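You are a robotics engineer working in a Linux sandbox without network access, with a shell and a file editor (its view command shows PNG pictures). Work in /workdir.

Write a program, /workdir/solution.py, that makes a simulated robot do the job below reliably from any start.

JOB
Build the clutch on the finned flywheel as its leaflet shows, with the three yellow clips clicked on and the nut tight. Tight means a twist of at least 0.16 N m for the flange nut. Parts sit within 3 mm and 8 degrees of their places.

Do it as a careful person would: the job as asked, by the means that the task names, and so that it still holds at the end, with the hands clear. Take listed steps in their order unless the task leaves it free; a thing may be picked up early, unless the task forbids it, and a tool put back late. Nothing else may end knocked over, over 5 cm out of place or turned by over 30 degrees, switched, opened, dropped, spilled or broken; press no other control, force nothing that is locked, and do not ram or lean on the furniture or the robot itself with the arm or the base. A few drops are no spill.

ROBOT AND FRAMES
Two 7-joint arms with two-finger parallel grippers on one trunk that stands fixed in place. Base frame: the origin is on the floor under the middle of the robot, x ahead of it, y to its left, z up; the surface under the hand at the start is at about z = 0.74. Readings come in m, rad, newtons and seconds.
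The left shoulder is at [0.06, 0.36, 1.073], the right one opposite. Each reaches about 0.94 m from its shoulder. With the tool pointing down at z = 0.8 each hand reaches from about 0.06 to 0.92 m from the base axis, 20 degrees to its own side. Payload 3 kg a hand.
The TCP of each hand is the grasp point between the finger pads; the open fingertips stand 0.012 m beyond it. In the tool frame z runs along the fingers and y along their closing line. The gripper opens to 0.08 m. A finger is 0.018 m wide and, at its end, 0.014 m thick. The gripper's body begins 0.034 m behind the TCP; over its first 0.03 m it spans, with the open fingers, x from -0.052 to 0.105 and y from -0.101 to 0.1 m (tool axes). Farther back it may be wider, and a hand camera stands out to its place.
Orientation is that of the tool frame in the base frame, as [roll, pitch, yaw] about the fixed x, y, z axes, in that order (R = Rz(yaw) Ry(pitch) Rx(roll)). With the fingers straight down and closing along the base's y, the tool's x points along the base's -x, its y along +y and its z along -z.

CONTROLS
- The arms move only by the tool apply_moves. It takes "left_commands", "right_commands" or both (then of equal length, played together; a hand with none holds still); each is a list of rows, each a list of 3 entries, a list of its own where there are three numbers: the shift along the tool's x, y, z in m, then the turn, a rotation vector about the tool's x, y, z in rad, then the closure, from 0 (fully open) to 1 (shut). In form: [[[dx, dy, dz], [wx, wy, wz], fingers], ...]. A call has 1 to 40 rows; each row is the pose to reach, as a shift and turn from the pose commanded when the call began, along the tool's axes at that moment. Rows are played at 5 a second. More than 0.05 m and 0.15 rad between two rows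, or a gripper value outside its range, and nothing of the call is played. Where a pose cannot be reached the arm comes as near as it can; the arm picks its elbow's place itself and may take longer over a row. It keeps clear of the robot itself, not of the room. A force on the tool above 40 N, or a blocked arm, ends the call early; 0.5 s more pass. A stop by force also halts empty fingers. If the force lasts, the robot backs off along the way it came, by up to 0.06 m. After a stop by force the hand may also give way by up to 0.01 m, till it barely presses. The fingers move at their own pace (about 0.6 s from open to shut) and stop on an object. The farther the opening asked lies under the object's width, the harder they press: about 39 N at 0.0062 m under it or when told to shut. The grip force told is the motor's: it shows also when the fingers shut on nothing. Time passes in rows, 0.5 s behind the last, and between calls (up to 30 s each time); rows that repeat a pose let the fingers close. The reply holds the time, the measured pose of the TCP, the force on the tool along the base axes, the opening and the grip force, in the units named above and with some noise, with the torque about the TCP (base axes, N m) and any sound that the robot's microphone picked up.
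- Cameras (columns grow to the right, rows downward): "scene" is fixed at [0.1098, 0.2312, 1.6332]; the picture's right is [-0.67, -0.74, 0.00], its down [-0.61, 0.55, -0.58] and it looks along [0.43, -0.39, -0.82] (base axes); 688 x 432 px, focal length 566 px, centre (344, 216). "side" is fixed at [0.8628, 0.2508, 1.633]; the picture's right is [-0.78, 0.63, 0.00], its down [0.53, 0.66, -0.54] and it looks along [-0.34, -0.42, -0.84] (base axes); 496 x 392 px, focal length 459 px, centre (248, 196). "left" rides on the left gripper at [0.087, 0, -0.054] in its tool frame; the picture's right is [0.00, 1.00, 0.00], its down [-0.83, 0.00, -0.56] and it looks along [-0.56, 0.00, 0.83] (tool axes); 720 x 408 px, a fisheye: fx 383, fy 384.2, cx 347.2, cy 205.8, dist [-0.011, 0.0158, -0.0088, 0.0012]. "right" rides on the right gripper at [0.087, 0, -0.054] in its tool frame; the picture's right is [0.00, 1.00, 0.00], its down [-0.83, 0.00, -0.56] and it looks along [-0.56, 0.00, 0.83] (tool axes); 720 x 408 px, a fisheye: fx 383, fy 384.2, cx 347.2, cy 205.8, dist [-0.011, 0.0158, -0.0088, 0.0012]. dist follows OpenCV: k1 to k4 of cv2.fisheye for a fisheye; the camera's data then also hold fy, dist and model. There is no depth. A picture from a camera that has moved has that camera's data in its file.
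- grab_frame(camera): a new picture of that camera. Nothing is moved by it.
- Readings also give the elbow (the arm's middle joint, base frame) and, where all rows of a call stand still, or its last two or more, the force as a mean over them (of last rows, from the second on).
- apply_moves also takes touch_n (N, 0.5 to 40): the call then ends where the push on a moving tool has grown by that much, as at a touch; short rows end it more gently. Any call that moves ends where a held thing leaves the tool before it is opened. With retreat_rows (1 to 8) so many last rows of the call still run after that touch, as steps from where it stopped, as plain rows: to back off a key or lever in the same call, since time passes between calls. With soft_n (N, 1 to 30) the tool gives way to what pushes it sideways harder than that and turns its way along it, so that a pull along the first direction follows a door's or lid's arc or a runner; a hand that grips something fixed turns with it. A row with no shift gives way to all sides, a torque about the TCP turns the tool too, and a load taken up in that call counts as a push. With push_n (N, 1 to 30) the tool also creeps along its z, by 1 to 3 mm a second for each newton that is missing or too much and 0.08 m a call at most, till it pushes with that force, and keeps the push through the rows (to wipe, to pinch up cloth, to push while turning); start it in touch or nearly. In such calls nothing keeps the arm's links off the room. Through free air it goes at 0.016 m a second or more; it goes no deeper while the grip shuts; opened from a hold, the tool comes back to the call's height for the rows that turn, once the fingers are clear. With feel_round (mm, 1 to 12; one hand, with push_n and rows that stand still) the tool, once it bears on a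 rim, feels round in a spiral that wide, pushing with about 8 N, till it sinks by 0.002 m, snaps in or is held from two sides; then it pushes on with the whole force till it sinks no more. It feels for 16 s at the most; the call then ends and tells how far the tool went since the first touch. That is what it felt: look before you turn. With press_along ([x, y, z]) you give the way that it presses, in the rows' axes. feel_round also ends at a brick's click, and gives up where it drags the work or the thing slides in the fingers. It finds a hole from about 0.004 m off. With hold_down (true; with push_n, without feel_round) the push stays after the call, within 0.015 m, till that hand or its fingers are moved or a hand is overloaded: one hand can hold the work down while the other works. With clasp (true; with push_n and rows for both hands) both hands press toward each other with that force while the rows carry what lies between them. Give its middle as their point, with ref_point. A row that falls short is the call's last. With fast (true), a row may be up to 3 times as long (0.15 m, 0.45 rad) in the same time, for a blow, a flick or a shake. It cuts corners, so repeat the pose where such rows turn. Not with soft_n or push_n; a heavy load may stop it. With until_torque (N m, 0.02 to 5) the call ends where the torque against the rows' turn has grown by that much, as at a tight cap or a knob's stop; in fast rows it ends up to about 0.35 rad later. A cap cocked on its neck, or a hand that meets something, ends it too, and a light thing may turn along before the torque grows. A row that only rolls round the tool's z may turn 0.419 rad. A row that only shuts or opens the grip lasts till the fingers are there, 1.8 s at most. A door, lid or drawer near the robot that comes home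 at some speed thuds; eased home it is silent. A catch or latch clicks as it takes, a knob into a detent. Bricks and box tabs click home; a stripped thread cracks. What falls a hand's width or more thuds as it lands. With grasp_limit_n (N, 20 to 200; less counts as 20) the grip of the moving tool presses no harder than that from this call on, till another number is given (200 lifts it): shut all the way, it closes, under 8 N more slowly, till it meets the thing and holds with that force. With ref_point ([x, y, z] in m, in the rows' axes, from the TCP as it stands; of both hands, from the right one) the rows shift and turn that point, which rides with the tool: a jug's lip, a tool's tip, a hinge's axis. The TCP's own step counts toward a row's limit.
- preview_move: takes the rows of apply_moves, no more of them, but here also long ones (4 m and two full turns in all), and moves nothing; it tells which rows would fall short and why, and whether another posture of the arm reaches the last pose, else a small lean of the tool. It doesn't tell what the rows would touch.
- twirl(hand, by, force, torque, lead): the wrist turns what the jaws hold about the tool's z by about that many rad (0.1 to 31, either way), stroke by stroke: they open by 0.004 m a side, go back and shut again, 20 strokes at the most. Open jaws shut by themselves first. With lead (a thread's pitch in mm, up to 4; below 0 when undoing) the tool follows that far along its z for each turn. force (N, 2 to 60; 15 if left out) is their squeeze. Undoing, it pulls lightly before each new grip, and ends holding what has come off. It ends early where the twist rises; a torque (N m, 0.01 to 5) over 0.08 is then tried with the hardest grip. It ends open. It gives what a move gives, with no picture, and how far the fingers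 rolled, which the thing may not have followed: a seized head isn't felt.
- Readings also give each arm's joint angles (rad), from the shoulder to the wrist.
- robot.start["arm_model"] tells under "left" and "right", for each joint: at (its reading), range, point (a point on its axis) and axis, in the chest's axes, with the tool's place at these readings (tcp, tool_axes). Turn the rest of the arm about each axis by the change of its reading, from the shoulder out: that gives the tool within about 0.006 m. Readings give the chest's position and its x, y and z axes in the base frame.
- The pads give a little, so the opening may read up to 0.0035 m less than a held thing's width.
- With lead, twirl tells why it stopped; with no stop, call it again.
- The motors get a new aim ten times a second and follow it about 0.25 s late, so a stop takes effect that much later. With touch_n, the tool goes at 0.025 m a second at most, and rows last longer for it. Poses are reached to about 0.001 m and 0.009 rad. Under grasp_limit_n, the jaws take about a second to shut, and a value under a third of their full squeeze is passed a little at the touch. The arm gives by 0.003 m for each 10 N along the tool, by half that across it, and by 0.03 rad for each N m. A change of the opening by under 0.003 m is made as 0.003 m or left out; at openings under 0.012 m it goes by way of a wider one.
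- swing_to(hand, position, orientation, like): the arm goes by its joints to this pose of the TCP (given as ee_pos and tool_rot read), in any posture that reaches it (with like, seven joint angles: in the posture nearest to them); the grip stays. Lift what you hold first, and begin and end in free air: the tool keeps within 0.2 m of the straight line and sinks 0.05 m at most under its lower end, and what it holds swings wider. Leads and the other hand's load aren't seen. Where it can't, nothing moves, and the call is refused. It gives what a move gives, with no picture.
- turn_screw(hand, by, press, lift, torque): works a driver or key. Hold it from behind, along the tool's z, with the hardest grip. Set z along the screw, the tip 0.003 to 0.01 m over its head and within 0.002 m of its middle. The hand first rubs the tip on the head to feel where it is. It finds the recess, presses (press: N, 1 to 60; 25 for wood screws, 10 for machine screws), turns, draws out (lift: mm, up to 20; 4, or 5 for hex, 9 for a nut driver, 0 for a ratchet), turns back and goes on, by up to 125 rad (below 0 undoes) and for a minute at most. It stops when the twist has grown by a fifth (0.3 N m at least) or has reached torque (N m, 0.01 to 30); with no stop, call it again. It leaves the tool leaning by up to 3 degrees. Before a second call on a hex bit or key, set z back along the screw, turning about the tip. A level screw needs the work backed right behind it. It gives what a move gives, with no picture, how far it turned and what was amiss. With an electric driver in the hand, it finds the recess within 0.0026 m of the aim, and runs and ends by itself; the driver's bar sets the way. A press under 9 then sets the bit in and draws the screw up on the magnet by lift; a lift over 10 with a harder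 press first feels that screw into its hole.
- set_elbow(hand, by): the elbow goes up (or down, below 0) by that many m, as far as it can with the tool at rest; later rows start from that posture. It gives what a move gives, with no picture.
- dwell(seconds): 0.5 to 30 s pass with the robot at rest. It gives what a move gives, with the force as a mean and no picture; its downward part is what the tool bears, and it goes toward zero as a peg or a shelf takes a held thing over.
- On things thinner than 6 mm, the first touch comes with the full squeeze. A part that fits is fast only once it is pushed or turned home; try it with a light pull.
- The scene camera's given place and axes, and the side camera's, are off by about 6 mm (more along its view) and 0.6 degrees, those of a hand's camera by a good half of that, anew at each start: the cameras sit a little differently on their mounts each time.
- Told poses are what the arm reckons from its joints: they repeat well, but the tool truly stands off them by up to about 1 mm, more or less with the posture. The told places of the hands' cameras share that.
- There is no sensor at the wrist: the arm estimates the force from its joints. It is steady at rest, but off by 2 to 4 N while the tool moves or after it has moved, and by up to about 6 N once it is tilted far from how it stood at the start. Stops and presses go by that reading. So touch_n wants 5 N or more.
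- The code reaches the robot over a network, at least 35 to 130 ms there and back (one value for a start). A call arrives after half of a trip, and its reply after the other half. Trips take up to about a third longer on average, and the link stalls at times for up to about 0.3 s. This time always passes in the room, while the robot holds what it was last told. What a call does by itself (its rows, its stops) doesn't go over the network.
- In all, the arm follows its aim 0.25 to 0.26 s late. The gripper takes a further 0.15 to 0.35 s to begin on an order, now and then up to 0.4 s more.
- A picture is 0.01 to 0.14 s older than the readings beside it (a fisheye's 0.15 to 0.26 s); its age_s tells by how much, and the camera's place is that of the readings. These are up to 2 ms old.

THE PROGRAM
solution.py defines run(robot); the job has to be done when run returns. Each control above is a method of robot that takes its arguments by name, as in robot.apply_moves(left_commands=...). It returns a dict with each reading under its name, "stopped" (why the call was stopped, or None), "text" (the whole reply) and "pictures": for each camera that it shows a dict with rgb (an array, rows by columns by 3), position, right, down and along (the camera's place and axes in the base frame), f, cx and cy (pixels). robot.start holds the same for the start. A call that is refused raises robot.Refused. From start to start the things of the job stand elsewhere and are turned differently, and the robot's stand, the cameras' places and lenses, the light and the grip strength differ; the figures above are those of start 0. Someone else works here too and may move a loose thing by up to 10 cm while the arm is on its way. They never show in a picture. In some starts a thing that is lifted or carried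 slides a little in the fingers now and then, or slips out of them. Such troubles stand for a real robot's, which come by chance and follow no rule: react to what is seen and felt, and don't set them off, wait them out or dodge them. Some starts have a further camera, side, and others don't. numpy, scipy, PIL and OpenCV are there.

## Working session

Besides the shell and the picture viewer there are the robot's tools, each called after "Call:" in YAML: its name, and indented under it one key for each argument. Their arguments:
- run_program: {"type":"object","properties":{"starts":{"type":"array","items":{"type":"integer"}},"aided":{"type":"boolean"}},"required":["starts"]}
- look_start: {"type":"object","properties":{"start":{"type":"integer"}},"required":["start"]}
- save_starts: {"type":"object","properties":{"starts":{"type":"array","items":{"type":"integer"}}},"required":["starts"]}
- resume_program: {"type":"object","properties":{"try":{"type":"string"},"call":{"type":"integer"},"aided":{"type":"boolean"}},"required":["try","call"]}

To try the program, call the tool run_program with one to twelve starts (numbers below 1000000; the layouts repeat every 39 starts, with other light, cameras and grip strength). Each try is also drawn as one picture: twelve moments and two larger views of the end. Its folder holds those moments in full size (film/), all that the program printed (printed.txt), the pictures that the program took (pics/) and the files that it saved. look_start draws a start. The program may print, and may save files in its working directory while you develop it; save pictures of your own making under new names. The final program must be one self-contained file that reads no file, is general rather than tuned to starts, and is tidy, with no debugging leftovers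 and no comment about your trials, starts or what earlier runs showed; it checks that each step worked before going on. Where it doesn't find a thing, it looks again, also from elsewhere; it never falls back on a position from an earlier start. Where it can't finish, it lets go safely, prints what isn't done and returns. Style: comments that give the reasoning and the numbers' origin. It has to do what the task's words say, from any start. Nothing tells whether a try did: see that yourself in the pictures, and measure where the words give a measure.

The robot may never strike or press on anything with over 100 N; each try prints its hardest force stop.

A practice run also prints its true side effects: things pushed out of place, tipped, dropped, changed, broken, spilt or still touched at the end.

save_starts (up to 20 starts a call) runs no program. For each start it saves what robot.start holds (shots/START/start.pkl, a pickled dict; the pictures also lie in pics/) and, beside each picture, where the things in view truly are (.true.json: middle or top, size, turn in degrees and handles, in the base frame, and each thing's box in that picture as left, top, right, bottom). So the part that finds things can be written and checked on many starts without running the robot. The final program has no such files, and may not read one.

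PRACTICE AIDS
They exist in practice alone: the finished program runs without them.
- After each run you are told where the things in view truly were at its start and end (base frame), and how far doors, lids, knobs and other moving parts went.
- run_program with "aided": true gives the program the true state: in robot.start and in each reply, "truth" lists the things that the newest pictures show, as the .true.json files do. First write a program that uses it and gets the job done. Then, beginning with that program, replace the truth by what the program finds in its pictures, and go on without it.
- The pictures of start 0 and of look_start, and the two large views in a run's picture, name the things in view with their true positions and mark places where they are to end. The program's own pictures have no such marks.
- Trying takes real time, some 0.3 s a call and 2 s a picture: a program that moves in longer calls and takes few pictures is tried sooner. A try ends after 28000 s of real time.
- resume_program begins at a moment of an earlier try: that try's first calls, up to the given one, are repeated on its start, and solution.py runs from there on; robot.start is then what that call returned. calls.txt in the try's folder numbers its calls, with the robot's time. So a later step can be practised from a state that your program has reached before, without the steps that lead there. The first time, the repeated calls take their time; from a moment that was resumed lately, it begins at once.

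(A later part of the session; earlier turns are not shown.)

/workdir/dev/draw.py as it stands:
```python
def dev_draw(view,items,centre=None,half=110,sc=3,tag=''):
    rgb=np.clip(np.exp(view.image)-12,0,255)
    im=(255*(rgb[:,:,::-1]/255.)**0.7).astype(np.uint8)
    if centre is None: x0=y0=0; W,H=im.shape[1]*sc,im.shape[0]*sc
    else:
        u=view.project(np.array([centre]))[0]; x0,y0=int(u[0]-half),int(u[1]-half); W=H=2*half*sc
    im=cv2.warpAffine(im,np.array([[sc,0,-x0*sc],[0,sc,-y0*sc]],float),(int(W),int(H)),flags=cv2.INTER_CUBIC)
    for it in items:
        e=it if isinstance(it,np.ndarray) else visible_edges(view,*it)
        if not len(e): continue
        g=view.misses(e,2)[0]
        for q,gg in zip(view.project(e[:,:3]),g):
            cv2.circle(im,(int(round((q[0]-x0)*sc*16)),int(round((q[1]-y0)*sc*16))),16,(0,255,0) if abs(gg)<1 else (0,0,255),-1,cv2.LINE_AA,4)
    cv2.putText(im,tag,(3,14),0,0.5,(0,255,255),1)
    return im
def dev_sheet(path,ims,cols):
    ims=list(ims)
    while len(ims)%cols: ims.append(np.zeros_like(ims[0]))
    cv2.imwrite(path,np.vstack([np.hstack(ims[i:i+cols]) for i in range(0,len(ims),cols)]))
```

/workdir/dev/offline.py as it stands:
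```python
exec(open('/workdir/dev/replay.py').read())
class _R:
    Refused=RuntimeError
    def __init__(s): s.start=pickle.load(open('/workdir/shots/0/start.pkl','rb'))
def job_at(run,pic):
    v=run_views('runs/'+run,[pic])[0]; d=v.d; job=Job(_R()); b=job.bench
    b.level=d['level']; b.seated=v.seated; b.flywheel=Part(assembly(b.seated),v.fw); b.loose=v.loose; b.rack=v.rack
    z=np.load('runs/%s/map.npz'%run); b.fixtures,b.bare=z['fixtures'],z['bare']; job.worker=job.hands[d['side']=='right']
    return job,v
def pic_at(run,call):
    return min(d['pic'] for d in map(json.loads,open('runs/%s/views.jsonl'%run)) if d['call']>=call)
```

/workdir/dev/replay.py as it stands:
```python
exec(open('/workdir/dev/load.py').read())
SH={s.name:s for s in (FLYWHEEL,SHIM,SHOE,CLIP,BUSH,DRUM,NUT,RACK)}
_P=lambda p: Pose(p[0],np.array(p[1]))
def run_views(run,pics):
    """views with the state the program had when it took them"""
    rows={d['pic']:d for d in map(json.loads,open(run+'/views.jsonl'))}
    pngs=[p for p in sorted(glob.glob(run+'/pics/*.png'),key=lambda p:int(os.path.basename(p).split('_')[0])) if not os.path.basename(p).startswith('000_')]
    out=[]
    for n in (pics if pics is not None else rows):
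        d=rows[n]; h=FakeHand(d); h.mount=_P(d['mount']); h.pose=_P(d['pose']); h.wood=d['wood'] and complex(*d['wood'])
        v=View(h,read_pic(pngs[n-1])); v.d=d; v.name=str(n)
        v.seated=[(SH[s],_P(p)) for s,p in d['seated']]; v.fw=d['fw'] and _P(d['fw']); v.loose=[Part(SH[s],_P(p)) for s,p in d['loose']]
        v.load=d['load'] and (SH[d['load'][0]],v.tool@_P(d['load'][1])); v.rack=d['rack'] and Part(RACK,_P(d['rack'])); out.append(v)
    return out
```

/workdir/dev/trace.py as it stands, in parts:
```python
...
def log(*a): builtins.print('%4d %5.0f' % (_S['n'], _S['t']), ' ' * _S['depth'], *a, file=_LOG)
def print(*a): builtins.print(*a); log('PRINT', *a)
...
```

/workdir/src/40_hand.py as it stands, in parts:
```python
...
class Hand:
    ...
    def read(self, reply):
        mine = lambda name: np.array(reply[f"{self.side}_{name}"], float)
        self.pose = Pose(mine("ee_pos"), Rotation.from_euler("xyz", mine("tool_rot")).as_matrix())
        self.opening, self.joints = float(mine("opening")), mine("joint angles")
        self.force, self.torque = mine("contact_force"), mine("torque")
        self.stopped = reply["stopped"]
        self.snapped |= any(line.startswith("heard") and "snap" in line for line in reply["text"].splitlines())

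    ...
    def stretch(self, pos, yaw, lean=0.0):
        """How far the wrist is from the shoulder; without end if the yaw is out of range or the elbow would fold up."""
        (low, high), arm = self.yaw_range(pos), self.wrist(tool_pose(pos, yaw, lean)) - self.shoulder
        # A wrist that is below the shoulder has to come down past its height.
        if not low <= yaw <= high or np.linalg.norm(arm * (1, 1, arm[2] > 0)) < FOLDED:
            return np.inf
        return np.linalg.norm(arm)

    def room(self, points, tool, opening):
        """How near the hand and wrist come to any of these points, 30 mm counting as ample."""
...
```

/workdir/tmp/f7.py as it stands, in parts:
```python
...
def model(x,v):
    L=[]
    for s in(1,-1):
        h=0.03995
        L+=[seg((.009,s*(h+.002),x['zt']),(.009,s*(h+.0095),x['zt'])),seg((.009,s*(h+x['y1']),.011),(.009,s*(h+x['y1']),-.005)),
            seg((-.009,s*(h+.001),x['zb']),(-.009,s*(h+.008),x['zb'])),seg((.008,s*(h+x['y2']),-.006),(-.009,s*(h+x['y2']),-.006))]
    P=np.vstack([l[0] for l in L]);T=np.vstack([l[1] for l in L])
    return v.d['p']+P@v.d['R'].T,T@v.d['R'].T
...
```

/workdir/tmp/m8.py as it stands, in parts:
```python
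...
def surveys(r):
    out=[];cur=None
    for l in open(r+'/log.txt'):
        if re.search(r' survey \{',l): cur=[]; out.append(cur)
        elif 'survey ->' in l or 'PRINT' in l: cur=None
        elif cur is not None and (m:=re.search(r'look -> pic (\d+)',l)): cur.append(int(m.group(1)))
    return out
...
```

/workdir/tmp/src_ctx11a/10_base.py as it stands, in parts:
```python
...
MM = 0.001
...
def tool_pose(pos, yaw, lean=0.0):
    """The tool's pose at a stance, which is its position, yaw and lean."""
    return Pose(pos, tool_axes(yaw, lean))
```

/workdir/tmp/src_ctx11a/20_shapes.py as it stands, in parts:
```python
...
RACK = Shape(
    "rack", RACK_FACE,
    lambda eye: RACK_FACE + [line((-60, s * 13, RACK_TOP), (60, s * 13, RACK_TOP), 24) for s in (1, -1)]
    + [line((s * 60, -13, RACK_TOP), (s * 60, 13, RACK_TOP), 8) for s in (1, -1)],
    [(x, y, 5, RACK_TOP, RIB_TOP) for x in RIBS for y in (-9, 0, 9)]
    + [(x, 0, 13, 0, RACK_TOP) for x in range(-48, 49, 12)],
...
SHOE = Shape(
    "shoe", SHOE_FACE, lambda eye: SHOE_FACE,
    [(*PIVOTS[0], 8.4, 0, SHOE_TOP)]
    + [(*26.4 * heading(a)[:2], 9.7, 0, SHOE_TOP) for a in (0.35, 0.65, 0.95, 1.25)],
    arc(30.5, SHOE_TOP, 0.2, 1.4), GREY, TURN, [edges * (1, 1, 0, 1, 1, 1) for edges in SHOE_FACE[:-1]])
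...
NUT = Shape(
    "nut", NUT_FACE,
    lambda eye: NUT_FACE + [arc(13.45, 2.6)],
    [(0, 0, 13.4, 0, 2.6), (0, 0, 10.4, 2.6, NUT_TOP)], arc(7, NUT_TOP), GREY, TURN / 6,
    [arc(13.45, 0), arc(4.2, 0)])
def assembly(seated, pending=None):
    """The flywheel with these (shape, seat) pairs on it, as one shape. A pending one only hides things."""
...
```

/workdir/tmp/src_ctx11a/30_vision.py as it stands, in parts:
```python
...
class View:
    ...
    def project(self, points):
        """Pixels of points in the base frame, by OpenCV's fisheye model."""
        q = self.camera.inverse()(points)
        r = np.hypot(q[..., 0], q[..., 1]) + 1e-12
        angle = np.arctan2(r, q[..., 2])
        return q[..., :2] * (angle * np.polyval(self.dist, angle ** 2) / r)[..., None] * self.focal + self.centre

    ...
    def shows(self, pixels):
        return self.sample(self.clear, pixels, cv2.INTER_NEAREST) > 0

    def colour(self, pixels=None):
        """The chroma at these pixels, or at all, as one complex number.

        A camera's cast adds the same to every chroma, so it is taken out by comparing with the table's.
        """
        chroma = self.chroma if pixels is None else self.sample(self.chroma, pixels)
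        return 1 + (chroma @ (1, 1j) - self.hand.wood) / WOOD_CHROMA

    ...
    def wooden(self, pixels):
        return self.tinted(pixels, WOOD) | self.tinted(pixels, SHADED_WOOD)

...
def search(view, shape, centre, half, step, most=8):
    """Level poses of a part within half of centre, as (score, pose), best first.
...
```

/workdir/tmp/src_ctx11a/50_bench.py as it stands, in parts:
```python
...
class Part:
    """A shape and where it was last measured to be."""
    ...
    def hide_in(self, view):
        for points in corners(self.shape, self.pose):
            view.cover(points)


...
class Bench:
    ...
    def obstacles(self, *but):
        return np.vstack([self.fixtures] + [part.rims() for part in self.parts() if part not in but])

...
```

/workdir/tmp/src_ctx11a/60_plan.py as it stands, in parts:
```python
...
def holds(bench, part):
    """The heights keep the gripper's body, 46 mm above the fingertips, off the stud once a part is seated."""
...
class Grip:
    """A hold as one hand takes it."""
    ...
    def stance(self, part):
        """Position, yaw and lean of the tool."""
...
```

```bash
cd /workdir && sed -n 1,60p src/20_shapes.py; sed -n 125,222p src/20_shapes.py; grep -n "def dev_draw" -A14 dev/load.py
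```

```text
# ---------------------------------------------------------------------------
# The parts. Sizes are in mm, measured in calibrated pictures of the kit; a
# part's origin is in the middle of its underside.
# ---------------------------------------------------------------------------

RING = 25.35            # radius on which the flywheel's pins stand
GUIDE = 1.257           # from a pivot pin anticlockwise to its shoe's guide pin
DISC_TOP = 20.0         # this and the following: heights above the flywheel's underside
PIVOT_TOP = 39.6
COLLAR_TOP = 30.0
SHAFT_TOP = 60.0
STUD_TOP = 72.5
DRUM_SEAT = 22.0
THIRDS = np.arange(3) * TURN / 3

# Colours on a scale where white is 0 and the table 1 (see View.colour), each with the leeway for shade and glare.
WOOD_CHROMA = 0.25 + 0.28j
WOOD = (1.05, 0.33)
SHADED_WOOD = (1.48 + 0.15j, 0.27)
GREY = (0.2, 0.45)
COPPER = (2.05 - 0.15j, 0.73)
BRONZE = (1.8 + 0.8j, 0.7)
YELLOW = (2.4 + 1.4j, 1.2)


def arc(radius, z, start=0.0, end=TURN, at=(0, 0), count=None):
    """Points on a level circle, each with the direction in which the edge runs."""
    count = count or int(np.clip(radius * abs(end - start) / 1.5, 8, 60))
    a = start + (np.arange(count) + 0.5) * (end - start) / count
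    c, s, o = np.cos(a), np.sin(a), np.zeros(count)
    return np.c_[(at[0] + radius * c) * MM, (at[1] + radius * s) * MM, o + z * MM, -s, c, o]


def line(a, b, count=5):
    """The same for a straight edge. Its ends are left out, as other edges meet it there."""
    a, b = np.array(a, float), np.array(b, float)
    along = (b - a) / np.linalg.norm(b - a)
    points = a + np.linspace(0.15, 0.85, count)[:, None] * (b - a)
    return np.c_[points * MM, np.tile(along, (count, 1))]


def polygon(corners, z, count=5):
    return np.vstack([line((*a[:2], z), (*b[:2], z), count)
                      for a, b in zip(corners, np.roll(corners, 1, axis=0))])


def facing(eye, at=(0, 0)):
    """The bearing of the eye (in m) from a point (in mm)."""
    return bearing(eye[:2] / MM - np.asarray(at)[:2])


def near(eye, radius, z, at=(0, 0), half=1.3):
    """The stretch of a circle that is turned toward the eye."""
    a = facing(eye, at)
    return arc(radius, z, a - half, a + half, at)


def far(eye, radius, z, at=(0, 0), half=1.6):
    """The stretch that is turned away. Rims are chamfered, so it is often another circle that shows there."""
def flywheel_sides(eye):
    edges = disc_sides(eye) + [near(eye, 12.8, DISC_TOP), far(eye, 12.85, 29.55),
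                               flanks(eye, 5.85, 36, 59, count=9), flanks(eye, 3.95, 63, 71)]
    for pivot, guide in zip(PIVOTS, GUIDES):
        edges += [flanks(eye, 3.9, 21, 38, pivot, 8), far(eye, 2.6, PIVOT_TOP, pivot, 1.0)[::2],
                  flanks(eye, 1.85, 23, 30, guide, 3)]
    return edges


# What shows of the flywheel whatever is on it: its rim, beside a bulk as large as the drum.
DISC = Shape("flywheel", [arc(50, 19.8)], disc_sides,
             [(0, 0, 50.8, 0, 19.0), (0, 0, 41, 20, 46)], arc(46, DISC_TOP), GREY)
FLYWHEEL = Shape(
    "flywheel", [DISC.face], flywheel_sides,
    [(0, 0, 50.8, 0, 19.0), (0, 0, 12.7, 20, 30), (0, 0, 5.9, 30, SHAFT_TOP), (0, 0, 4, 60, STUD_TOP)]
    + [(*p, 3.9, 20, 38.5) for p in PIVOTS] + [(*g, 1.9, 20, 31) for g in GUIDES],
    DISC.skin, GREY, TURN / 3)

SHIM_THICK = 1.5
SHIM = Shape(
    "shim", [arc(8.4, SHIM_THICK), arc(4.4, SHIM_THICK)],
    lambda eye: [far(eye, 8.4, SHIM_THICK, half=1.9), near(eye, 4.55, SHIM_THICK, half=1.7)],
    [(0, 0, 8.4, 0, SHIM_THICK)], arc(6.4, SHIM_THICK), COPPER)

# The shims lie on the ribs of a wooden rack, or have slid off them. Its x axis runs along it.
RIBS, RIB_TOP, RACK_TOP = (-46, 0, 46), 15.0, 6.0
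RACK_FACE = [polygon([(x - 5, -13), (x + 5, -13), (x + 5, 13), (x - 5, 13)], RIB_TOP) for x in RIBS]
RACK = Shape(
    "rack", RACK_FACE,
    lambda eye: RACK_FACE + [line((-60, s * 13, RACK_TOP), (60, s * 13, RACK_TOP), 24) for s in (1, -1)]
    + [line((s * 60, -13, RACK_TOP), (s * 60, 13, RACK_TOP), 8) for s in (1, -1)],
    [(x, y, 5, RACK_TOP, RIB_TOP) for x in RIBS for y in (-9, 0, 9)]
    + [(x, 0, 13, 0, RACK_TOP) for x in range(-48, 49, 12)],
    line((-60, 0, RACK_TOP), (60, 0, RACK_TOP), 24), (1.2, 0.5), np.pi)

# A shoe's origin is the centre of its curve, which comes to lie on the shaft.
SHOE_TOP = 11.8
SHOE_TURN = 0.558       # the direction square to its length
# Its two holes, the pivot's boss, the inner curve, the outer one with its lining, the blunt end, the white arrow.
SHOE_FACE = [
    arc(4.3, SHOE_TOP, at=PIVOTS[0]), arc(2.85, SHOE_TOP, at=GUIDES[0]),
    arc(8.55, SHOE_TOP, -3.0, 0.0, PIVOTS[0]), arc(16.4, SHOE_TOP, 0.05, 1.45),
    arc(34.0, SHOE_TOP - 0.2, 0.0, 1.45), arc(36.3, SHOE_TOP - 0.3, 0.3, 1.45),
    line((*17 * heading(1.53)[:2], SHOE_TOP), (*34 * heading(1.53)[:2], SHOE_TOP), 8),
    polygon([(25.1, 14.3), (19.0, 10.8), (15.5, 20.3)], SHOE_TOP, 4)]
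SHOE = Shape(
    "shoe", SHOE_FACE, lambda eye: SHOE_FACE,
    [(*PIVOTS[0], 8.4, 0, SHOE_TOP)]
    + [(*26.4 * heading(a)[:2], 9.7, 0, SHOE_TOP) for a in (0.35, 0.65, 0.95, 1.25)],
    arc(30.5, SHOE_TOP, 0.2, 1.4), GREY, TURN, [edges * (1, 1, 0, 1, 1, 1) for edges in SHOE_FACE[:-1]])

# A clip is a cap that is open at its lower end.
CLIP_TOP = 8.7
CLIP_FLIPPED = Pose(CLIP_TOP * MM * UP, spin((np.pi, 0, 0)))
CLIP = Shape(
    "clip", [arc(6.7, CLIP_TOP)],
    lambda eye: [far(eye, 6.55, 8.5, half=1.3), near(eye, 6.85, 0), flanks(eye, 6.85, 0, 8, count=4)],
    [(0, 0, 6.85, 0, CLIP_TOP)], arc(4, CLIP_TOP), YELLOW, under=[arc(6.85, 0), arc(6.55, 8.5), arc(4.1, 0)])

# The bush stands on its wider end.
BUSH_FLANGE, BUSH_TOP = 13.8, 32.0
BUSH = Shape(
    "bush", [arc(9.8, BUSH_TOP), arc(6.45, BUSH_TOP)],
    lambda eye: [far(eye, 9.5, BUSH_TOP), near(eye, 6.45, BUSH_TOP, half=1.5),
                 flanks(eye, 10.45, 15, 30, count=7), flanks(eye, 13.85, 0, 12), near(eye, 13.85, 0)],
    [(0, 0, 13.85, 0, BUSH_FLANGE), (0, 0, 10.45, BUSH_FLANGE, BUSH_TOP)], arc(8.2, BUSH_TOP), BRONZE,
    under=[arc(13.85, 0), arc(6.45, 0), arc(13.85, BUSH_FLANGE), arc(9.8, BUSH_TOP)])

# The drum stands on its open side; its web has six holes round the hub.
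DRUM_WEB, DRUM_TOP = 23.7, 39.1
DRUM_HOLES = [arc(5.4, DRUM_WEB, at=27.8 * heading(a), count=10) for a in np.arange(6) * TURN / 6]
DRUM = Shape(
    "drum", [arc(41.2, DRUM_WEB)] + DRUM_HOLES,
    lambda eye: [far(eye, 41.2, DRUM_WEB, half=1.8), near(eye, 41.3, 0.3, half=1.0), arc(16.8, DRUM_TOP),
                 near(eye, 11.2, DRUM_TOP, half=1.5)] + DRUM_HOLES,
    [(0, 0, 41.2, 0, DRUM_WEB), (0, 0, 16.8, DRUM_WEB, DRUM_TOP)], arc(37, DRUM_WEB), GREY, TURN / 6)

# The nut's x axis is square to a pair of its flats, 19 mm apart.
NUT_TOP = 14.0
NUT_FACE = [polygon([11.0 * heading((k + 0.5) * TURN / 6) for k in range(6)], NUT_TOP), arc(4.2, NUT_TOP)]
NUT = Shape(
    "nut", NUT_FACE,
    lambda eye: NUT_FACE + [arc(13.45, 2.6)],
    [(0, 0, 13.4, 0, 2.6), (0, 0, 10.4, 2.6, NUT_TOP)], arc(7, NUT_TOP), GREY, TURN / 6,
    [arc(13.45, 0), arc(4.2, 0)])


def assembly(seated, pending=None):
    """The flywheel with these (shape, seat) pairs on it, as one shape. A pending one only hides things."""
    def sides(eye):
        return flywheel_sides(eye) + [moved(shape.edges(seat.inverse()(eye)), seat) for shape, seat in seated]

    solids = [FLYWHEEL.solids] + [
        np.c_[seat(shape.solids[:, :3] * (1, 1, 0))[:, :2], shape.solids[:, 2], shape.solids[:, 3:] + seat.pos[2]]
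        for shape, seat in seated + [pending] * bool(pending)]
    whole = Shape("flywheel", [DISC.face], sides, np.vstack(solids) / MM, DISC.skin, GREY, TURN / 3)
    whole.middle, whole.radius = DISC.middle, DISC.radius
    return whole
```

```bash
cd /workdir && cat > tmp/p1.py <<'E'
exec(open('/workdir/dev/replay.py').read())
ims=[]
for run,call,p in (('048_start113',750,(0.578,-0.178,0.745)),('048_start126',585,(0.648,-0.111,0.745))):
    rows=[d for d in map(json.loads,open('runs/%s/views.jsonl'%run)) if d['call']>call][:12]
    vs=run_views('runs/'+run,[d['pic'] for d in rows]); p=np.array(p); k=0
    for v in vs:
        px=v.project(p[None])
        if v.shows(px)[0]:
            pts=p+np.array([(x,y,-0.001) for x in np.arange(-.01,.0101,.005) for y in np.arange(-.01,.0101,.005)])
            c=v.colour(v.project(pts))
            print(run,v.name,px.round(),v.wooden(v.project(pts)).mean().round(2),np.round(np.median(c.real),2),np.round(np.median(c.imag),2))
            if k<8: ims.append(dev_draw(v,[],p,30,3,v.name)); k+=1
dev_sheet('tmp/v.png',ims,8)
E
python3 tmp/p1.py
```

```text
048_start113 182 [[ 78. 268.]] 0.68 1.08 0.01
048_start113 183 [[ 35. 173.]] 0.64 1.09 0.02
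048_start113 186 [[497. 275.]] 0.28 0.6 0.01
048_start113 187 [[528. 167.]] 0.36 0.62 -0.0
048_start113 188 [[554.  31.]] 0.52 0.75 -0.01
048_start113 191 [[234.  20.]] 0.44 0.67 0.01
048_start113 192 [[250. 167.]] 0.36 0.58 -0.01
048_start113 193 [[269. 279.]] 0.44 0.7 -0.01
048_start126 137 [[138. 304.]] 0.68 0.87 0.04
048_start126 138 [[100. 220.]] 0.6 0.88 0.03
048_start126 139 [[ 64. 113.]] 0.48 0.73 0.03
048_start126 142 [[566. 218.]] 0.68 0.87 0.04
048_start126 143 [[600. 107.]] 0.8 0.85 0.04
048_start126 146 [[321.  90.]] 0.44 0.55 0.02
048_start126 147 [[327. 221.]] 0.4 0.59 0.03
048_start126 148 [[330. 314.]] 0.44 0.65 0.06
```

View /workdir/tmp/v.png

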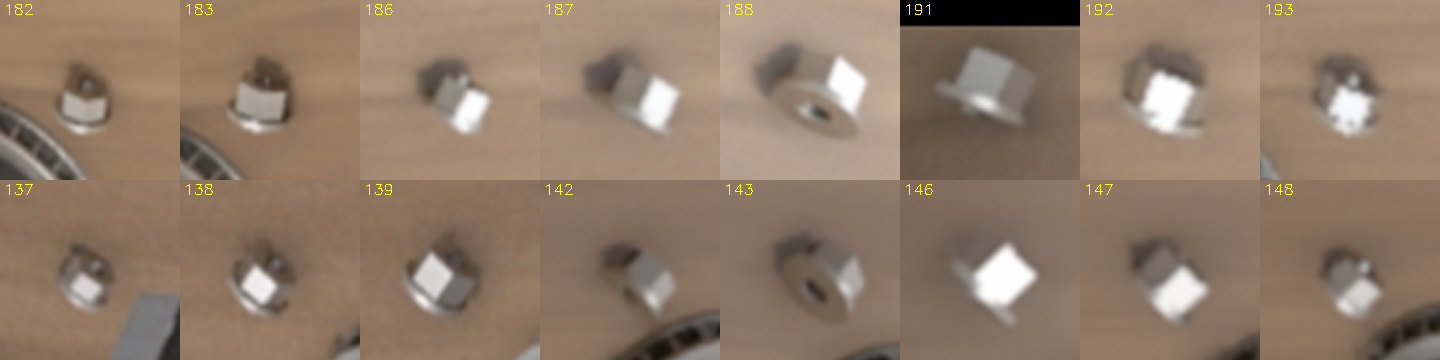

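```bash
cd /workdir && cat > tmp/p2.py <<'E'
import re,glob,pickle
out=[]
for f in sorted(glob.glob('runs/04[0-8]_*/log.txt')):
    run=f.split('/')[1]; L=open(f).read().splitlines(); cur=None; last=None
    for l in L:
        if re.search(r' survey \{',l): cur=[]
        m=re.search(r'look -> pic (\d+)',l)
        if m and cur is not None: cur.append(int(m[1]))
        if 'survey ->' in l: last=dict(run=run,pics=cur,found=[]); out.append(last); cur=None
        m=re.search(r'study -> (\w+) \[\s*([-\d.]+)\s+([-\d.]+)\s+([-\d.]+)\] y\S+ t([\d.]+)',l)
        if m and last and infallen: last['found'].append((m[1],float(m[2]),float(m[3]),float(m[5])))
        if 'find_fallen' in l: infallen=True
        if 'mount ==' in l or 'prepare ->' in l: infallen=False
for o in out:
    if o['found']: print(o['run'],o['pics'][0],len(o['pics']),o['found'])
print(len(out)); pickle.dump(out,open('tmp/surveys.pkl','wb'))
E
python3 tmp/p2.py; cat dev/load.py | head -40
```

```text
040_start98 114 22 [('bush', 881.0, -330.0, 1.68)]
040_start98 156 22 [('bush', 878.5, -325.7, 1.6)]
040_start98 419 22 [('bush', 416.3, -496.8, 2.51)]
040_start98 502 22 [('bush', 327.7, -495.1, 2.52)]
041_start104 171 22 [('nut', 566.1, -460.9, 3.13)]
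041_start104 226 22 [('nut', 408.1, -338.2, 3.13)]
048_start126 271 21 [('nut', 235.5, 357.5, 1.32)]
209
import pickle,glob,sys,os,json,time
for f in sorted(glob.glob('/workdir/src/[1-8]*.py'))+['/workdir/dev/draw.py']: exec(compile(open(f).read(),f,'exec'))
np.set_printoptions(suppress=True,linewidth=200,precision=4)
class FakeHand:
    def __init__(s,d): s.told_mount=s.mount=Pose(*map(np.array,d['told'])); s.opening=d['opening']; s.side=d['side']
def load_views(pattern,hands=None):
    hands={} if hands is None else hands; out=[]
    for f in sorted(glob.glob(pattern)):
        d=pickle.load(open(f,'rb')); h=hands.setdefault(d['side'],FakeHand(d)); h.opening=d['opening']
        if 'mount' in d and not hasattr(h,'own'): h.mount=Pose(*d['mount'])
        h.pose=Pose(d['pos'],d['axes'])
        v=View(h,d['pic']); v.name=os.path.basename(f)[:-4]; v.d=d; out.append(v)
    return out
def read_pic(png):
    j=json.load(open(png[:-4]+'.json')); j['rgb']=cv2.imread(png)[:,:,::-1].copy(); return j
def survey_views(run):
    info=json.load(open(run+'/info.json')); pngs=[p for p in sorted(glob.glob(run+'/pics/*.png')) if '000_' not in p]
    hands={}; out=[]
    for d,png in zip(info['views'],pngs):
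        new=d['side'] not in hands; h=hands.setdefault(d['side'],FakeHand(d)); h.opening=d['opening']; pic=read_pic(png)
        h.pose=camera_pose(pic)@Pose(*map(np.array,d['told'])).inverse(); v=View(h,pic); v.name=png[-13:-4]; out.append(v)
    for side in hands:
        mine=[v for v in out if v.hand.side==side]; find_pads(hands[side],min(mine,key=lambda v:v.tool.pos[0])); hands[side].wood=np.median(np.vstack([v.chroma[v.clear>0] for v in mine]),axis=0)@(1,1j)
    return out,info['things']
SURVEYS=sorted(glob.glob('/workdir/runs/01[78]_start*'))
```

```bash
cd /workdir && cat > tmp/p3.py <<'E'
exec(open('/workdir/dev/replay.py').read())
S=pickle.load(open('tmp/surveys.pkl','rb'))
def odd2(views, centre, half, cell, known, heights, share, least=15):
    offsets = np.arange(-half, half, cell); odd=False
    for h in heights:
        grid = centre + np.stack(np.meshgrid(offsets, offsets, h * MM), axis=-1)[:, :, 0]
        shown = wood = 0
        for view in views:
            pixels = view.project(grid)
            shown, wood = shown + view.shows(pixels), wood + view.wooden(pixels)
        odd = odd | ((shown > 1) & (wood <= share*shown))
    for part in known:
        odd &= np.linalg.norm((grid - part.middle)[..., :2], axis=2) > part.shape.radius * (part.shape is not RACK)
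    labels, count = ndimage.label(odd)
    patches = [grid[labels == i + 1] for i in range(count)]
    return [(patch.mean(axis=0),len(patch)*(cell/MM)**2) for patch in patches if least < len(patch) * (cell / MM) ** 2 < 8000]
def prep(o):
    vs=run_views('runs/'+o['run'],o['pics']); nx=run_views('runs/'+o['run'],[o['pics'][-1]+1])[0]
    for v in vs:
        if v.hand.wood is None:
            d=[json.loads(l) for l in open('runs/%s/views.jsonl'%o['run'])]
            w=[r for r in d if r['side']==v.hand.side and r['wood']]
            if not w: return None
            v.hand.wood=complex(*w[0]['wood']); v.hand.mount=_P(w[0]['mount'])
    known=[Part(assembly(nx.seated),nx.fw)]+nx.loose
    for v in vs:
        for p in known: p.hide_in(v)
    bare=np.load('runs/%s/map.npz'%o['run'])['bare']
    return vs,known+[nx.rack]*bool(nx.rack),nx.d['level'],spatial.KDTree(bare[:,:2])
if __name__=='__main__':
  sel=[o for o in S if o['found']][2:6]+[o for o in S if o['run']=='048_start113' and o['pics'][0] in (182,194)]+[o for o in S if o['run']=='048_start126' and o['pics'][0] in(137,149)]
  sel+=[o for o in S if o['run'][:3] in('045','048') and o['pics'][0]>20][::9]
  for o in sel:
    try: r=prep(o)
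    except KeyError: continue
    if not r: continue
    vs,known,level,tree=r; print(o['run'],o['pics'][0],len(vs),o['found'])
    for hs,sh in (((4,),0),((4,11,18),0),((4,11,18),0.25)):
        sp=odd2(vs,np.array([0.65,-0.12,level]),0.55,2.5*MM,known,hs,sh)
        print('   ',hs,sh,[(int(p[0]*1e3),int(p[1]*1e3),int(a)) for p,a in sp if tree.query(p[:2])[0]<0.058])
E
time python3 tmp/p3.py
```

```text
040_start98 419 22 [('bush', 416.3, -496.8, 2.51)]
    (4,) 0 [(621, 36, 343), (594, 282, 1006), (680, 323, 343), (766, 330, 837), (594, 355, 1068), (591, 418, 593)]
    (4, 11, 18) 0 [(617, 35, 762), (593, 281, 1068), (759, 322, 1756), (679, 323, 700), (594, 354, 1175), (591, 417, 718)]
    (4, 11, 18) 0.25 [(681, -520, 18), (617, 36, 950), (594, 282, 1456), (763, 325, 2562), (681, 325, 981), (594, 354, 1506), (590, 415, 987)]
040_start98 502 22 [('bush', 327.7, -495.1, 2.52)]
    (4,) 0 [(620, 36, 306), (593, 282, 962), (680, 323, 268), (766, 331, 843), (594, 355, 1056), (591, 419, 593)]
    (4, 11, 18) 0 [(617, 36, 750), (593, 281, 1043), (759, 322, 1775), (679, 323, 693), (594, 354, 1168), (590, 417, 718)]
    (4, 11, 18) 0.25 [(617, 36, 937), (594, 283, 1431), (763, 326, 2556), (681, 325, 956), (594, 354, 1481), (590, 415, 975)]
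041_start104 171 22 [('nut', 566.1, -460.9, 3.13)]
    (4,) 0 [(568, -466, 331), (765, 326, 1106), (681, 322, 350), (594, 354, 1137), (593, 418, 675)]
    (4, 11, 18) 0 [(565, -461, 662), (760, 321, 1825), (680, 321, 787), (594, 353, 1218), (591, 417, 781)]
    (4, 11, 18) 0.25 [(565, -462, 737), (584, -5, 18), (764, 324, 2687), (682, 324, 1087), (594, 353, 1556), (590, 415, 987)]
041_start104 226 22 [('nut', 408.1, -338.2, 3.13)]
    (4,) 0 [(408, -344, 331), (765, 326, 1156), (682, 323, 387), (594, 354, 1137), (593, 418, 675)]
    (4, 11, 18) 0 [(407, -338, 662), (887, -340, 18), (871, -335, 37), (760, 321, 1850), (680, 321, 806), (594, 353, 1231), (591, 417, 787)]
    (4, 11, 18) 0.25 [(407, -338, 718), (764, 325, 2706), (682, 324, 1106), (594, 353, 1581), (590, 415, 975)]
048_start113 182 12 []
    (4,) 0 [(369, 7, 50), (745, 232, 1125), (834, 274, 425), (923, 283, 1481), (745, 305, 1200), (746, 379, 1387), (813, 426, 575)]
    (4, 11, 18) 0 [(574, -175, 200), (583, -179, 31), (744, 232, 1212), (915, 275, 2493), (833, 274, 962), (744, 304, 1312), (745, 377, 1525), (805, 420, 1918)]
    (4, 11, 18) 0.25 [(576, -175, 350), (744, 232, 1587), (837, 276, 1325), (744, 304, 1793), (744, 376, 2043), (801, 420, 2181)]
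048_start113 194 26 []
    (4,) 0 [(374, -460, 31), (371, -349, 31), (371, -335, 56), (368, -302, 50), (374, -302, 18), (374, -148, 56), (744, 231, 1000), (830, 271, 287), (921, 278, 962), (744, 303, 1056), (744, 376, 1150), (833, 427, 187)]
    (4, 11, 18) 0 [(370, -472, 31), (364, -325, 18), (574, -175, 193), (583, -179, 25), (366, 6, 25), (743, 231, 1056), (912, 272, 1981), (830, 271, 750), (743, 303, 1125), (743, 374, 1250), (804, 423, 1137)]
    (4, 11, 18) 0.25 [(576, -175, 331), (1071, 46, 43), (743, 231, 1487), (919, 278, 3068), (834, 274, 1100), (744, 303, 1606), (743, 375, 1731), (799, 423, 1375)]
048_start126 137 12 []
    (4,) 0 [(282, -91, 1468), (644, 283, 1168), (734, 326, 462), (820, 334, 1256), (646, 357, 1418), (643, 418, 706)]
    (4, 11, 18) 0 [(644, -107, 193), (643, 281, 1350), (812, 324, 2287), (732, 325, 956), (644, 355, 1650), (845, 369, 62), (639, 414, 1018), (710, 405, 18)]
    (4, 11, 18) 0.25 [(647, -110, 412), (637, 42, 18), (645, 282, 1612), (736, 329, 1606), (644, 355, 2056), (636, 412, 1331), (710, 405, 31)]
048_start126 149 21 []
    (4,) 0 [(282, -91, 1418), (644, 281, 1037), (730, 322, 375), (819, 330, 987), (644, 354, 1118), (286, 411, 31), (643, 419, 643)]
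    (4, 11, 18) 0 [(282, -90, 1756), (644, -106, 168), (644, 281, 1081), (811, 322, 1975), (731, 323, 837), (644, 354, 1193), (287, 409, 43), (642, 417, 737)]
    (4, 11, 18) 0.25 [(282, -90, 1756), (647, -108, 343), (644, 282, 1500), (733, 325, 1150), (644, 353, 1625), (287, 409, 43), (640, 416, 943), (714, 425, 31)]
045_start113 44 12 []
    (4,) 0 [(701, -276, 31), (744, 232, 1118), (832, 274, 412), (922, 283, 1468), (745, 305, 1187)]
    (4, 11, 18) 0 [(701, -275, 37), (743, 231, 1218), (914, 275, 2450), (832, 274, 975), (743, 304, 1318)]
    (4, 11, 18) 0.25 [(701, -275, 37), (744, 232, 1568), (836, 276, 1350), (743, 304, 1762), (743, 376, 2037)]
045_start115 95 22 []
    (4,) 0 [(594, 281, 1056), (680, 323, 375), (765, 328, 1012), (595, 354, 1125), (593, 419, 656)]
    (4, 11, 18) 0 [(594, 281, 1093), (760, 321, 1831), (680, 322, 737), (594, 353, 1218), (592, 417, 768)]
    (4, 11, 18) 0.25 [(962, -378, 37), (943, -371, 37), (595, 282, 1493), (764, 325, 2600), (682, 323, 1081), (594, 353, 1581), (591, 415, 1012), (696, 412, 37), (663, 422, 25)]
045_start116 82 12 []
    (4,) 0 [(682, 324, 506), (768, 332, 1287), (596, 355, 1337), (795, 376, 31), (593, 418, 718)]
    (4, 11, 18) 0 [(763, 325, 2225), (681, 323, 887), (595, 354, 1468), (792, 374, 75), (591, 415, 900)]
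    (4, 11, 18) 0.25 [(685, 327, 1400), (595, 354, 1900), (589, 413, 1243)]
045_start116 242 22 []
    (4,) 0 [(683, 322, 368), (767, 327, 1075), (595, 354, 1150), (593, 418, 675)]
    (4, 11, 18) 0 [(761, 321, 1887), (681, 321, 775), (594, 353, 1250), (592, 417, 806)]
    (4, 11, 18) 0.25 [(765, 325, 2706), (682, 322, 1037), (594, 353, 1587), (590, 415, 1018), (691, 426, 18)]
045_start118 137 12 []
    (4,) 0 [(596, 282, 1100), (770, 331, 1112), (684, 324, 343), (595, 418, 675)]
    (4, 11, 18) 0 [(596, 281, 1206), (765, 325, 2118), (682, 323, 837), (593, 415, 875)]
    (4, 11, 18) 0.25 [(596, 282, 1512), (687, 328, 1312), (596, 354, 1887), (813, 361, 25), (591, 413, 1193)]
048_start113 182 12 []
    (4,) 0 [(369, 7, 50), (745, 232, 1125), (834, 274, 425), (923, 283, 1481), (745, 305, 1200), (746, 379, 1387), (813, 426, 575)]
    (4, 11, 18) 0 [(574, -175, 200), (583, -179, 31), (744, 232, 1212), (915, 275, 2493), (833, 274, 962), (744, 304, 1312), (745, 377, 1525), (805, 420, 1918)]
    (4, 11, 18) 0.25 [(576, -175, 350), (744, 232, 1587), (837, 276, 1325), (744, 304, 1793), (744, 376, 2043), (801, 420, 2181)]
048_start126 149 21 []
    (4,) 0 [(282, -91, 1418), (644, 281, 1037), (730, 322, 375), (819, 330, 987), (644, 354, 1118), (286, 411, 31), (643, 419, 643)]
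    (4, 11, 18) 0 [(282, -90, 1756), (644, -106, 168), (644, 281, 1081), (811, 322, 1975), (731, 323, 837), (644, 354, 1193), (287, 409, 43), (642, 417, 737)]
    (4, 11, 18) 0.25 [(282, -90, 1756), (647, -108, 343), (644, 282, 1500), (733, 325, 1150), (644, 353, 1625), (287, 409, 43), (640, 416, 943), (714, 425, 31)]
048_start133 28 12 []
    (4,) 0 [(782, 323, 425), (872, 334, 1337), (695, 355, 1281), (693, 418, 662)]
    (4, 11, 18) 0 [(863, 324, 2387), (782, 324, 887), (693, 352, 1518), (915, 360, 18), (899, 371, 218), (692, 415, 856)]
    (4, 11, 18) 0.25 [(786, 329, 1543), (693, 353, 1862), (687, 412, 1250)]
048_start136 120 12 []
    (4,) 0 [(684, 324, 550), (597, 356, 1350), (789, 373, 125), (593, 418, 725), (665, 410, 18)]
    (4, 11, 18) 0 [(682, 323, 981), (789, 372, 143), (592, 415, 918), (661, 404, 25), (665, 410, 18)]
    (4, 11, 18) 0.25 [(917, -360, 18), (586, -5, 25), (586, 38, 25), (587, 84, 43), (999, 124, 231), (1007, 259, 18), (686, 327, 1543), (589, 413, 1237), (660, 404, 37), (670, 410, 87)]
048_start141 160 12 []
    (4,) 0 [(330, -408, 25), (695, 283, 1143), (783, 325, 418), (873, 335, 1518), (695, 356, 1256), (693, 418, 662)]
    (4, 11, 18) 0 [(327, -407, 62), (328, -355, 25), (328, -221, 18), (694, 281, 1256), (866, 327, 2537), (783, 325, 887), (693, 353, 1512), (901, 372, 175), (691, 415, 887), (669, 409, 18)]
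    (4, 11, 18) 0.25 [(327, -407, 62), (328, -355, 25), (328, -221, 18), (694, 282, 1687), (786, 329, 1481), (694, 354, 1900), (687, 413, 1225), (766, 408, 25)]
real	0m54.740s
user	0m49.214s
sys	0m4.640s
```

```bash
cd /workdir && ls -t dev tmp | head -70; for f in dev/res*.py; do echo "## $f"; cat $f; done 2>/dev/null | head -80
```

```text
tmp:
p3.py
surveys.pkl
p2.py
v.png
p1.py
t5.py
src_ctx11a
m5_0.txt
m5_1.txt
m5.py
m1.py
t4.py
col2.pkl
col2.py
n2.py
col.py
t3.py
t2.py
t1.py
ed.py
src_ctx10a
tip.py
o0
o1
m9.py
src_ctx9b
m8.py
z.py
m6.py
m7.py
pat.py
m4.py
src_ctx9a
m3.py
st.py
m2_1.pkl
m2_0.pkl
m2.py
m1.pkl
map.py
l.py
n.py
sw.py
v.py
src_ctx8a
lc.png
lc.py
elb.py
fall.py
c4.py
o.png
c3.py
res.py
c2.py
c1.py
src_ctx7
a.png
k5.py
k4.py
k3.py
k2.py
k1.py
o44.png
o41.png
j3.py
e5.py
e4.py
e3.py
j5.py
## dev/res.py
class Shim:
    def __init__(s,r,start): s.r=r; s.start=start
    def __getattr__(s,k): return getattr(s.r,k)
def resume(robot):
    np.set_printoptions(suppress=True,linewidth=200)
    R=Shim(robot,pickle.load(open('/workdir/shots/0/start.pkl','rb')))
    L=Hand(R,'left'); A=Hand(R,'right'); rep=robot.dwell(seconds=0.5)
    for h in (L,A): h.read(rep); h.take_attitude(); h.closure=float(np.clip(1-h.opening/WIDE,0,1))
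    told=Pose([0.08669987060296724, -0.00030343208774613606, -0.053800189278448096],np.array([[0.00043537593421573564, -0.8280908347683723, -0.5605937743325521], [0.9999997532860339, 0.0006695577216602955, -0.00021241546250606869], [0.0005512491879834019, -0.560593543545658, 0.8280909219761167]]))
    mount=Pose([0.08924676175052813, 0.003331787269193021, -0.053822301411500816],np.array([[-0.0033869668137444632, -0.8285226049318272, -0.5599453737399588], [0.9999842156078148, -0.005316411762258917, 0.0018177736925061214], [-0.004482966766065308, -0.5599303786034059, 0.8285275337163038]]))
    pic=robot.grab_frame(camera='right')['pictures']['right']; new=A.pose.inverse()@camera_pose(pic); print('told now',new.pos,{k:v for k,v in pic.items() if k!='rgb'})
    A.told_mount=new; A.mount=new@told.inverse()@mount
    return L,A
## dev/resume.py


# ---- restoring the job's state in a resumed try (set RUN, CALL before) ----
import pickle, glob, os
class _Start:
    def __init__(s, r, start): s.r = r; s.start = start
    def __getattr__(s, k): return getattr(s.r, k)
def restore(robot, run, call):
    SH = {s.name: s for s in (FLYWHEEL, SHIM, SHOE, CLIP, BUSH, DRUM, NUT, RACK)}; P = lambda p: Pose(p[0], np.array(p[1]))
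    job = Job(_Start(robot, pickle.load(open('/workdir/shots/0/start.pkl', 'rb'))))
    rows = [json.loads(l) for l in open('/workdir/runs/%s/views.jsonl' % run)]
    before = [d for d in rows if d['call'] <= call]; d = next((d for d in rows if d['call'] > call), rows[-1])
    rep = robot.dwell(seconds=0.5); b = job.bench
    for h in job.hands:
        h.read(rep); h.take_attitude(); h.closure = float(np.clip(1 - h.opening / WIDE, 0, 1))
        m = [e for e in before + [d] if e['side'] == h.side][-1]; h.mount, h.told_mount = P(m['mount']), P(m['told'])
        w = [e['wood'] for e in rows if e['side'] == h.side and e['wood']]; h.wood = complex(*w[0]) if w else None
    b.level = d['level']; b.seated = [(SH[s], P(p)) for s, p in d['seated']]; b.flywheel = Part(assembly(b.seated), P(d['fw']))
    b.loose = [Part(SH[s], P(p)) for s, p in d['loose']]; b.rack = d['rack'] and Part(RACK, P(d['rack']))
    f = '/workdir/runs/%s/map.npz' % run
    if os.path.exists(f): z = np.load(f); b.fixtures, b.bare = z['fixtures'], z['bare']
    job.worker = job.hands[d['side'] == 'right']; job.calibrated = [job.worker]
    return job
```

```bash
cd /workdir && cat tmp/n2.py; grep -n "PRINT Setback 1" runs/048_start135/log.txt runs/048_start138/log.txt; cat tmp/map.py | head -30
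```

```text
exec(open('/workdir/dev/offline.py').read())
run='045_start113'
job,v=job_at(run,pic_at(run,780)); b=job.bench
nut=[p for p in b.loose if p.shape is NUT][0]; print(nut.middle,np.degrees(nut.yaw))
f=b.fixtures; m=(abs(f[:,1]+0.113)<0.004)&(f[:,0]>0.85); print(np.round(f[m][::3][:12]*1000))
ob=b.obstacles(nut)
for h in job.hands:
  hold=holds(b,nut)[0]
  for turn in hold.turns:
    row=[]
    for lean in (-0.6,-0.45,-0.3,-0.15,0,0.15,0.3,0.4):
        g=Grip(h,hold,turn,lean,0); pos,yaw,_=g.stance(nut)
        row.append('%4.0f/%2.0f'%(min(h.stretch(pos,yaw,lean),9)*1000,h.room(ob,tool_pose(pos,yaw,lean),hold.opening)*1000))
    print(h.side[0],'%5.2f'%yaw,*row)
runs/048_start135/log.txt:346: 238   306  PRINT Setback 1: no hand can get at the shoe.
runs/048_start138/log.txt:636: 427   542  PRINT Setback 1: no hand can get at the nut.
exec(open('/workdir/dev/offline.py').read())
import matplotlib; matplotlib.use('Agg'); import matplotlib.pyplot as plt
```

View /workdir/runs/048_start135/film.png

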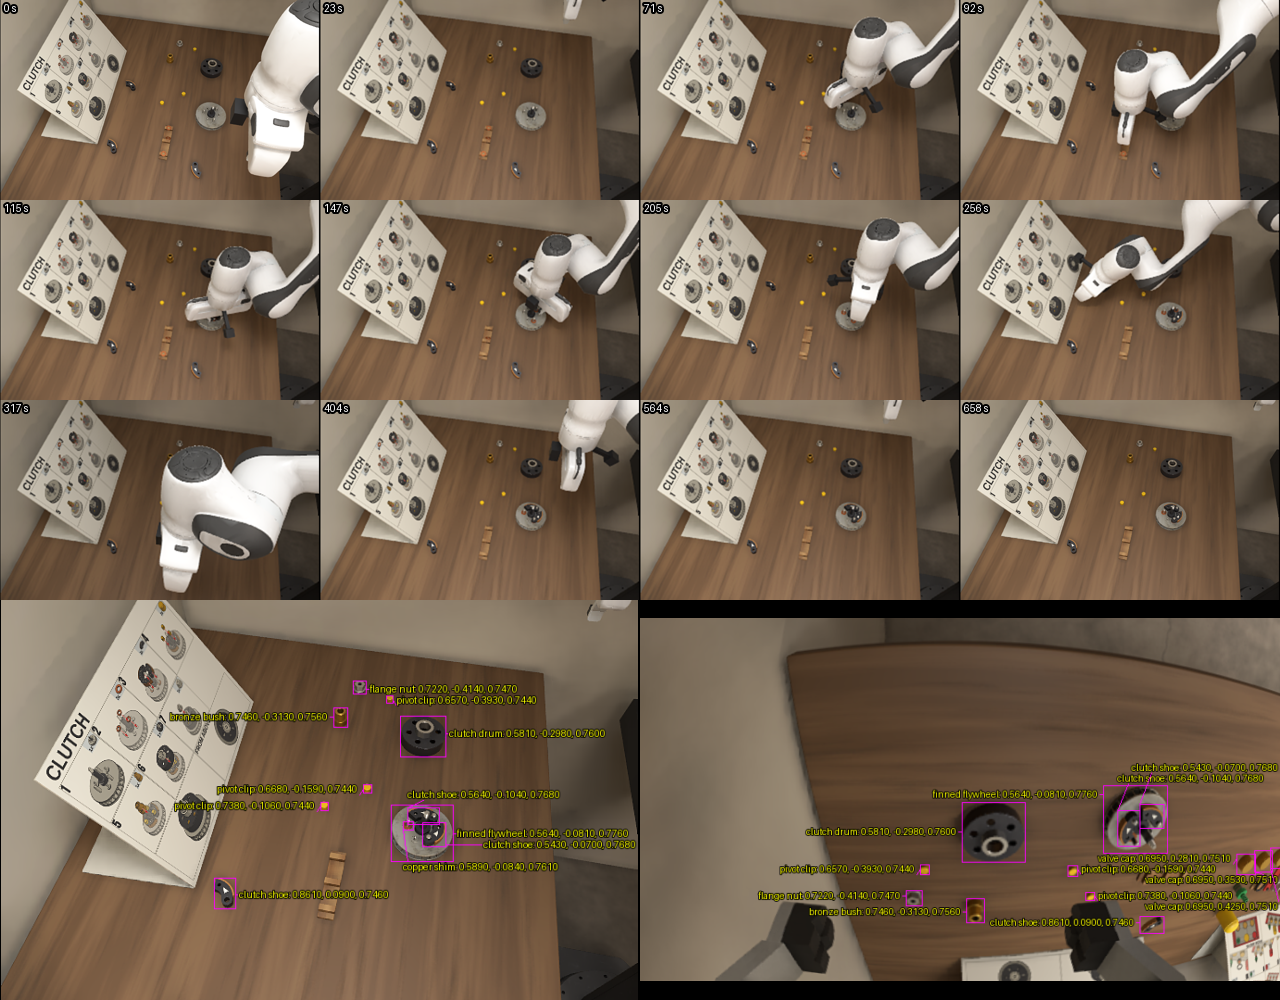

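```bash
cd /workdir && cat > tmp/n3.py <<'E'
exec(open('/workdir/dev/offline.py').read())
for run,call,sh in (('048_start135',238,SHOE),('048_start138',427,NUT)):
  job,v=job_at(run,pic_at(run,call)); b=job.bench
  part=[p for p in b.loose if p.shape is sh][0]; print(part.middle,np.degrees(part.yaw))
  ob=b.obstacles(part)
  for h in job.hands:
   for hold in holds(b,part):
    for turn in hold.turns:
      row=[]
      for lean in (-0.8,-0.7,-0.6,-0.45,-0.3,-0.15,0,0.15,0.3,0.4):
        g=Grip(h,hold,turn,lean,0); pos,yaw,_=g.stance(part)
        row.append('%4.0f/%2.0f'%(min(h.stretch(pos,yaw,lean),9)*1000,h.room(ob,tool_pose(pos,yaw,lean),hold.opening)*1000))
      print(h.side[0],'%5.2f'%yaw,*row)
  print(job.hands[0].model['range'], job.hands[0].shoulder)
E
python3 tmp/n3.py
```

```text
[0.86   0.0881 0.74  ] -174.03593187759566
l -2.48  710/24  713/23  717/21  725/14  736/ 6  750/ 1  764/ 0  779/ 0  799/ 0  812/ 0
l  0.66  871/ 0  856/ 0  841/ 0  820/ 0  799/ 0  779/ 0  764/ 0  750/ 0  736/ 3  729/ 7
l -0.67  938/ 0  916/ 0  894/ 0  859/ 0  825/ 0  793/ 1  767/ 5  743/10  719/21  705/27
l -3.81 9000/29 9000/29 9000/28 9000/16 9000/ 1 9000/ 0 9000/ 0 9000/ 0 9000/ 0 9000/ 0
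r  3.80  734/ 4  738/22  745/21  761/14  782/ 6  808/ 1  833/ 0  860/ 0  894/ 0  918/ 0
r  0.66 1012/ 0  989/ 0  965/ 0  930/ 0  894/ 0  860/ 0  833/ 0  808/ 0  782/ 3  768/ 7
r -0.67  916/ 0  904/ 0  892/ 0  875/ 0  860/ 0  845/ 1  834/ 5  825/10  815/21  810/27
r  2.47  799/29  801/29  803/28  808/16  815/ 1  825/ 0  834/ 0  845/ 0  860/ 0  870/ 0
[[-2.8623  2.8623]
 [-1.7279  1.7279]
 [-2.8623  2.8623]
 [ 0.1047  3.0369]
 [-2.8623  2.8623]
 [-0.576   3.1241]
 [-3.6477  2.0769]] [0.0601 0.3601 1.0729]
[ 0.8958 -0.3774  0.74  ] 36.24657810418344
l -4.08  928/-15  933/ 0  942/ 0  959/ 0  981/ 0 1007/ 0 1032/ 0 1059/ 0 1093/ 0 1117/ 0
l -3.03  956/ 0  962/ 0  968/ 0  981/ 0  997/ 0 1015/ 0 1032/ 0 1051/ 0 1075/-20 1091/-41
l -1.99 1097/-15 1088/ 0 1078/ 0 1065/ 0 1052/ 0 1041/ 0 1032/ 0 1024/ 0 1017/-2 1013/-11
l -0.94 1209/-17 1187/ 0 1164/ 0 1128/ 0 1093/ 0 1059/ 0 1032/ 0 1007/ 0  981/ 0  966/ 0
l  0.11 1157/-87 1141/-81 1124/-78 1099/-51 1075/-20 1051/ 0 1032/ 0 1015/ 0  997/ 0  986/ 0
l  1.16 1005/-51 1006/-41 9000/-31 9000/-16 9000/-2 9000/ 3 9000/11 1041/15 9000/ 0 9000/ 0
r  2.20  694/ 0  697/ 0  702/ 0  712/ 0  725/ 0  740/ 0  755/ 0  772/ 0  794/ 0  809/ 0
r  3.25  660/ 0  664/ 0  670/ 0  685/ 0  705/ 0  731/ 0  755/ 0  782/ 0  817/ 0  840/ 0
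r -1.99 9000/-34 9000/-23 9000/-10 9000/ 0 9000/ 0 9000/ 0 9000/ 0 9000/ 0 9000/ 0 9000/ 0
r -0.94  873/-59  857/-42  841/-25  817/ 0  794/ 0  772/ 0  755/ 0  740/ 0  725/ 0  716/ 0
r  0.11  935/-33  912/-27  888/-20  852/ 0  817/ 0  782/ 0  755/ 0  731/ 0  705/ 0  691/ 0
r  1.16  837/-34  825/-22  813/-10  796/ 0  780/ 0  766/ 3  755/11  746/15  737/ 0  732/ 0
[[-2.8623  2.8623]
 [-1.7279  1.7279]
 [-2.8623  2.8623]
 [ 0.1047  3.0369]
 [-2.8623  2.8623]
 [-0.576   3.1241]
 [-3.6477  2.0769]] [0.0601 0.3601 1.0729]
```

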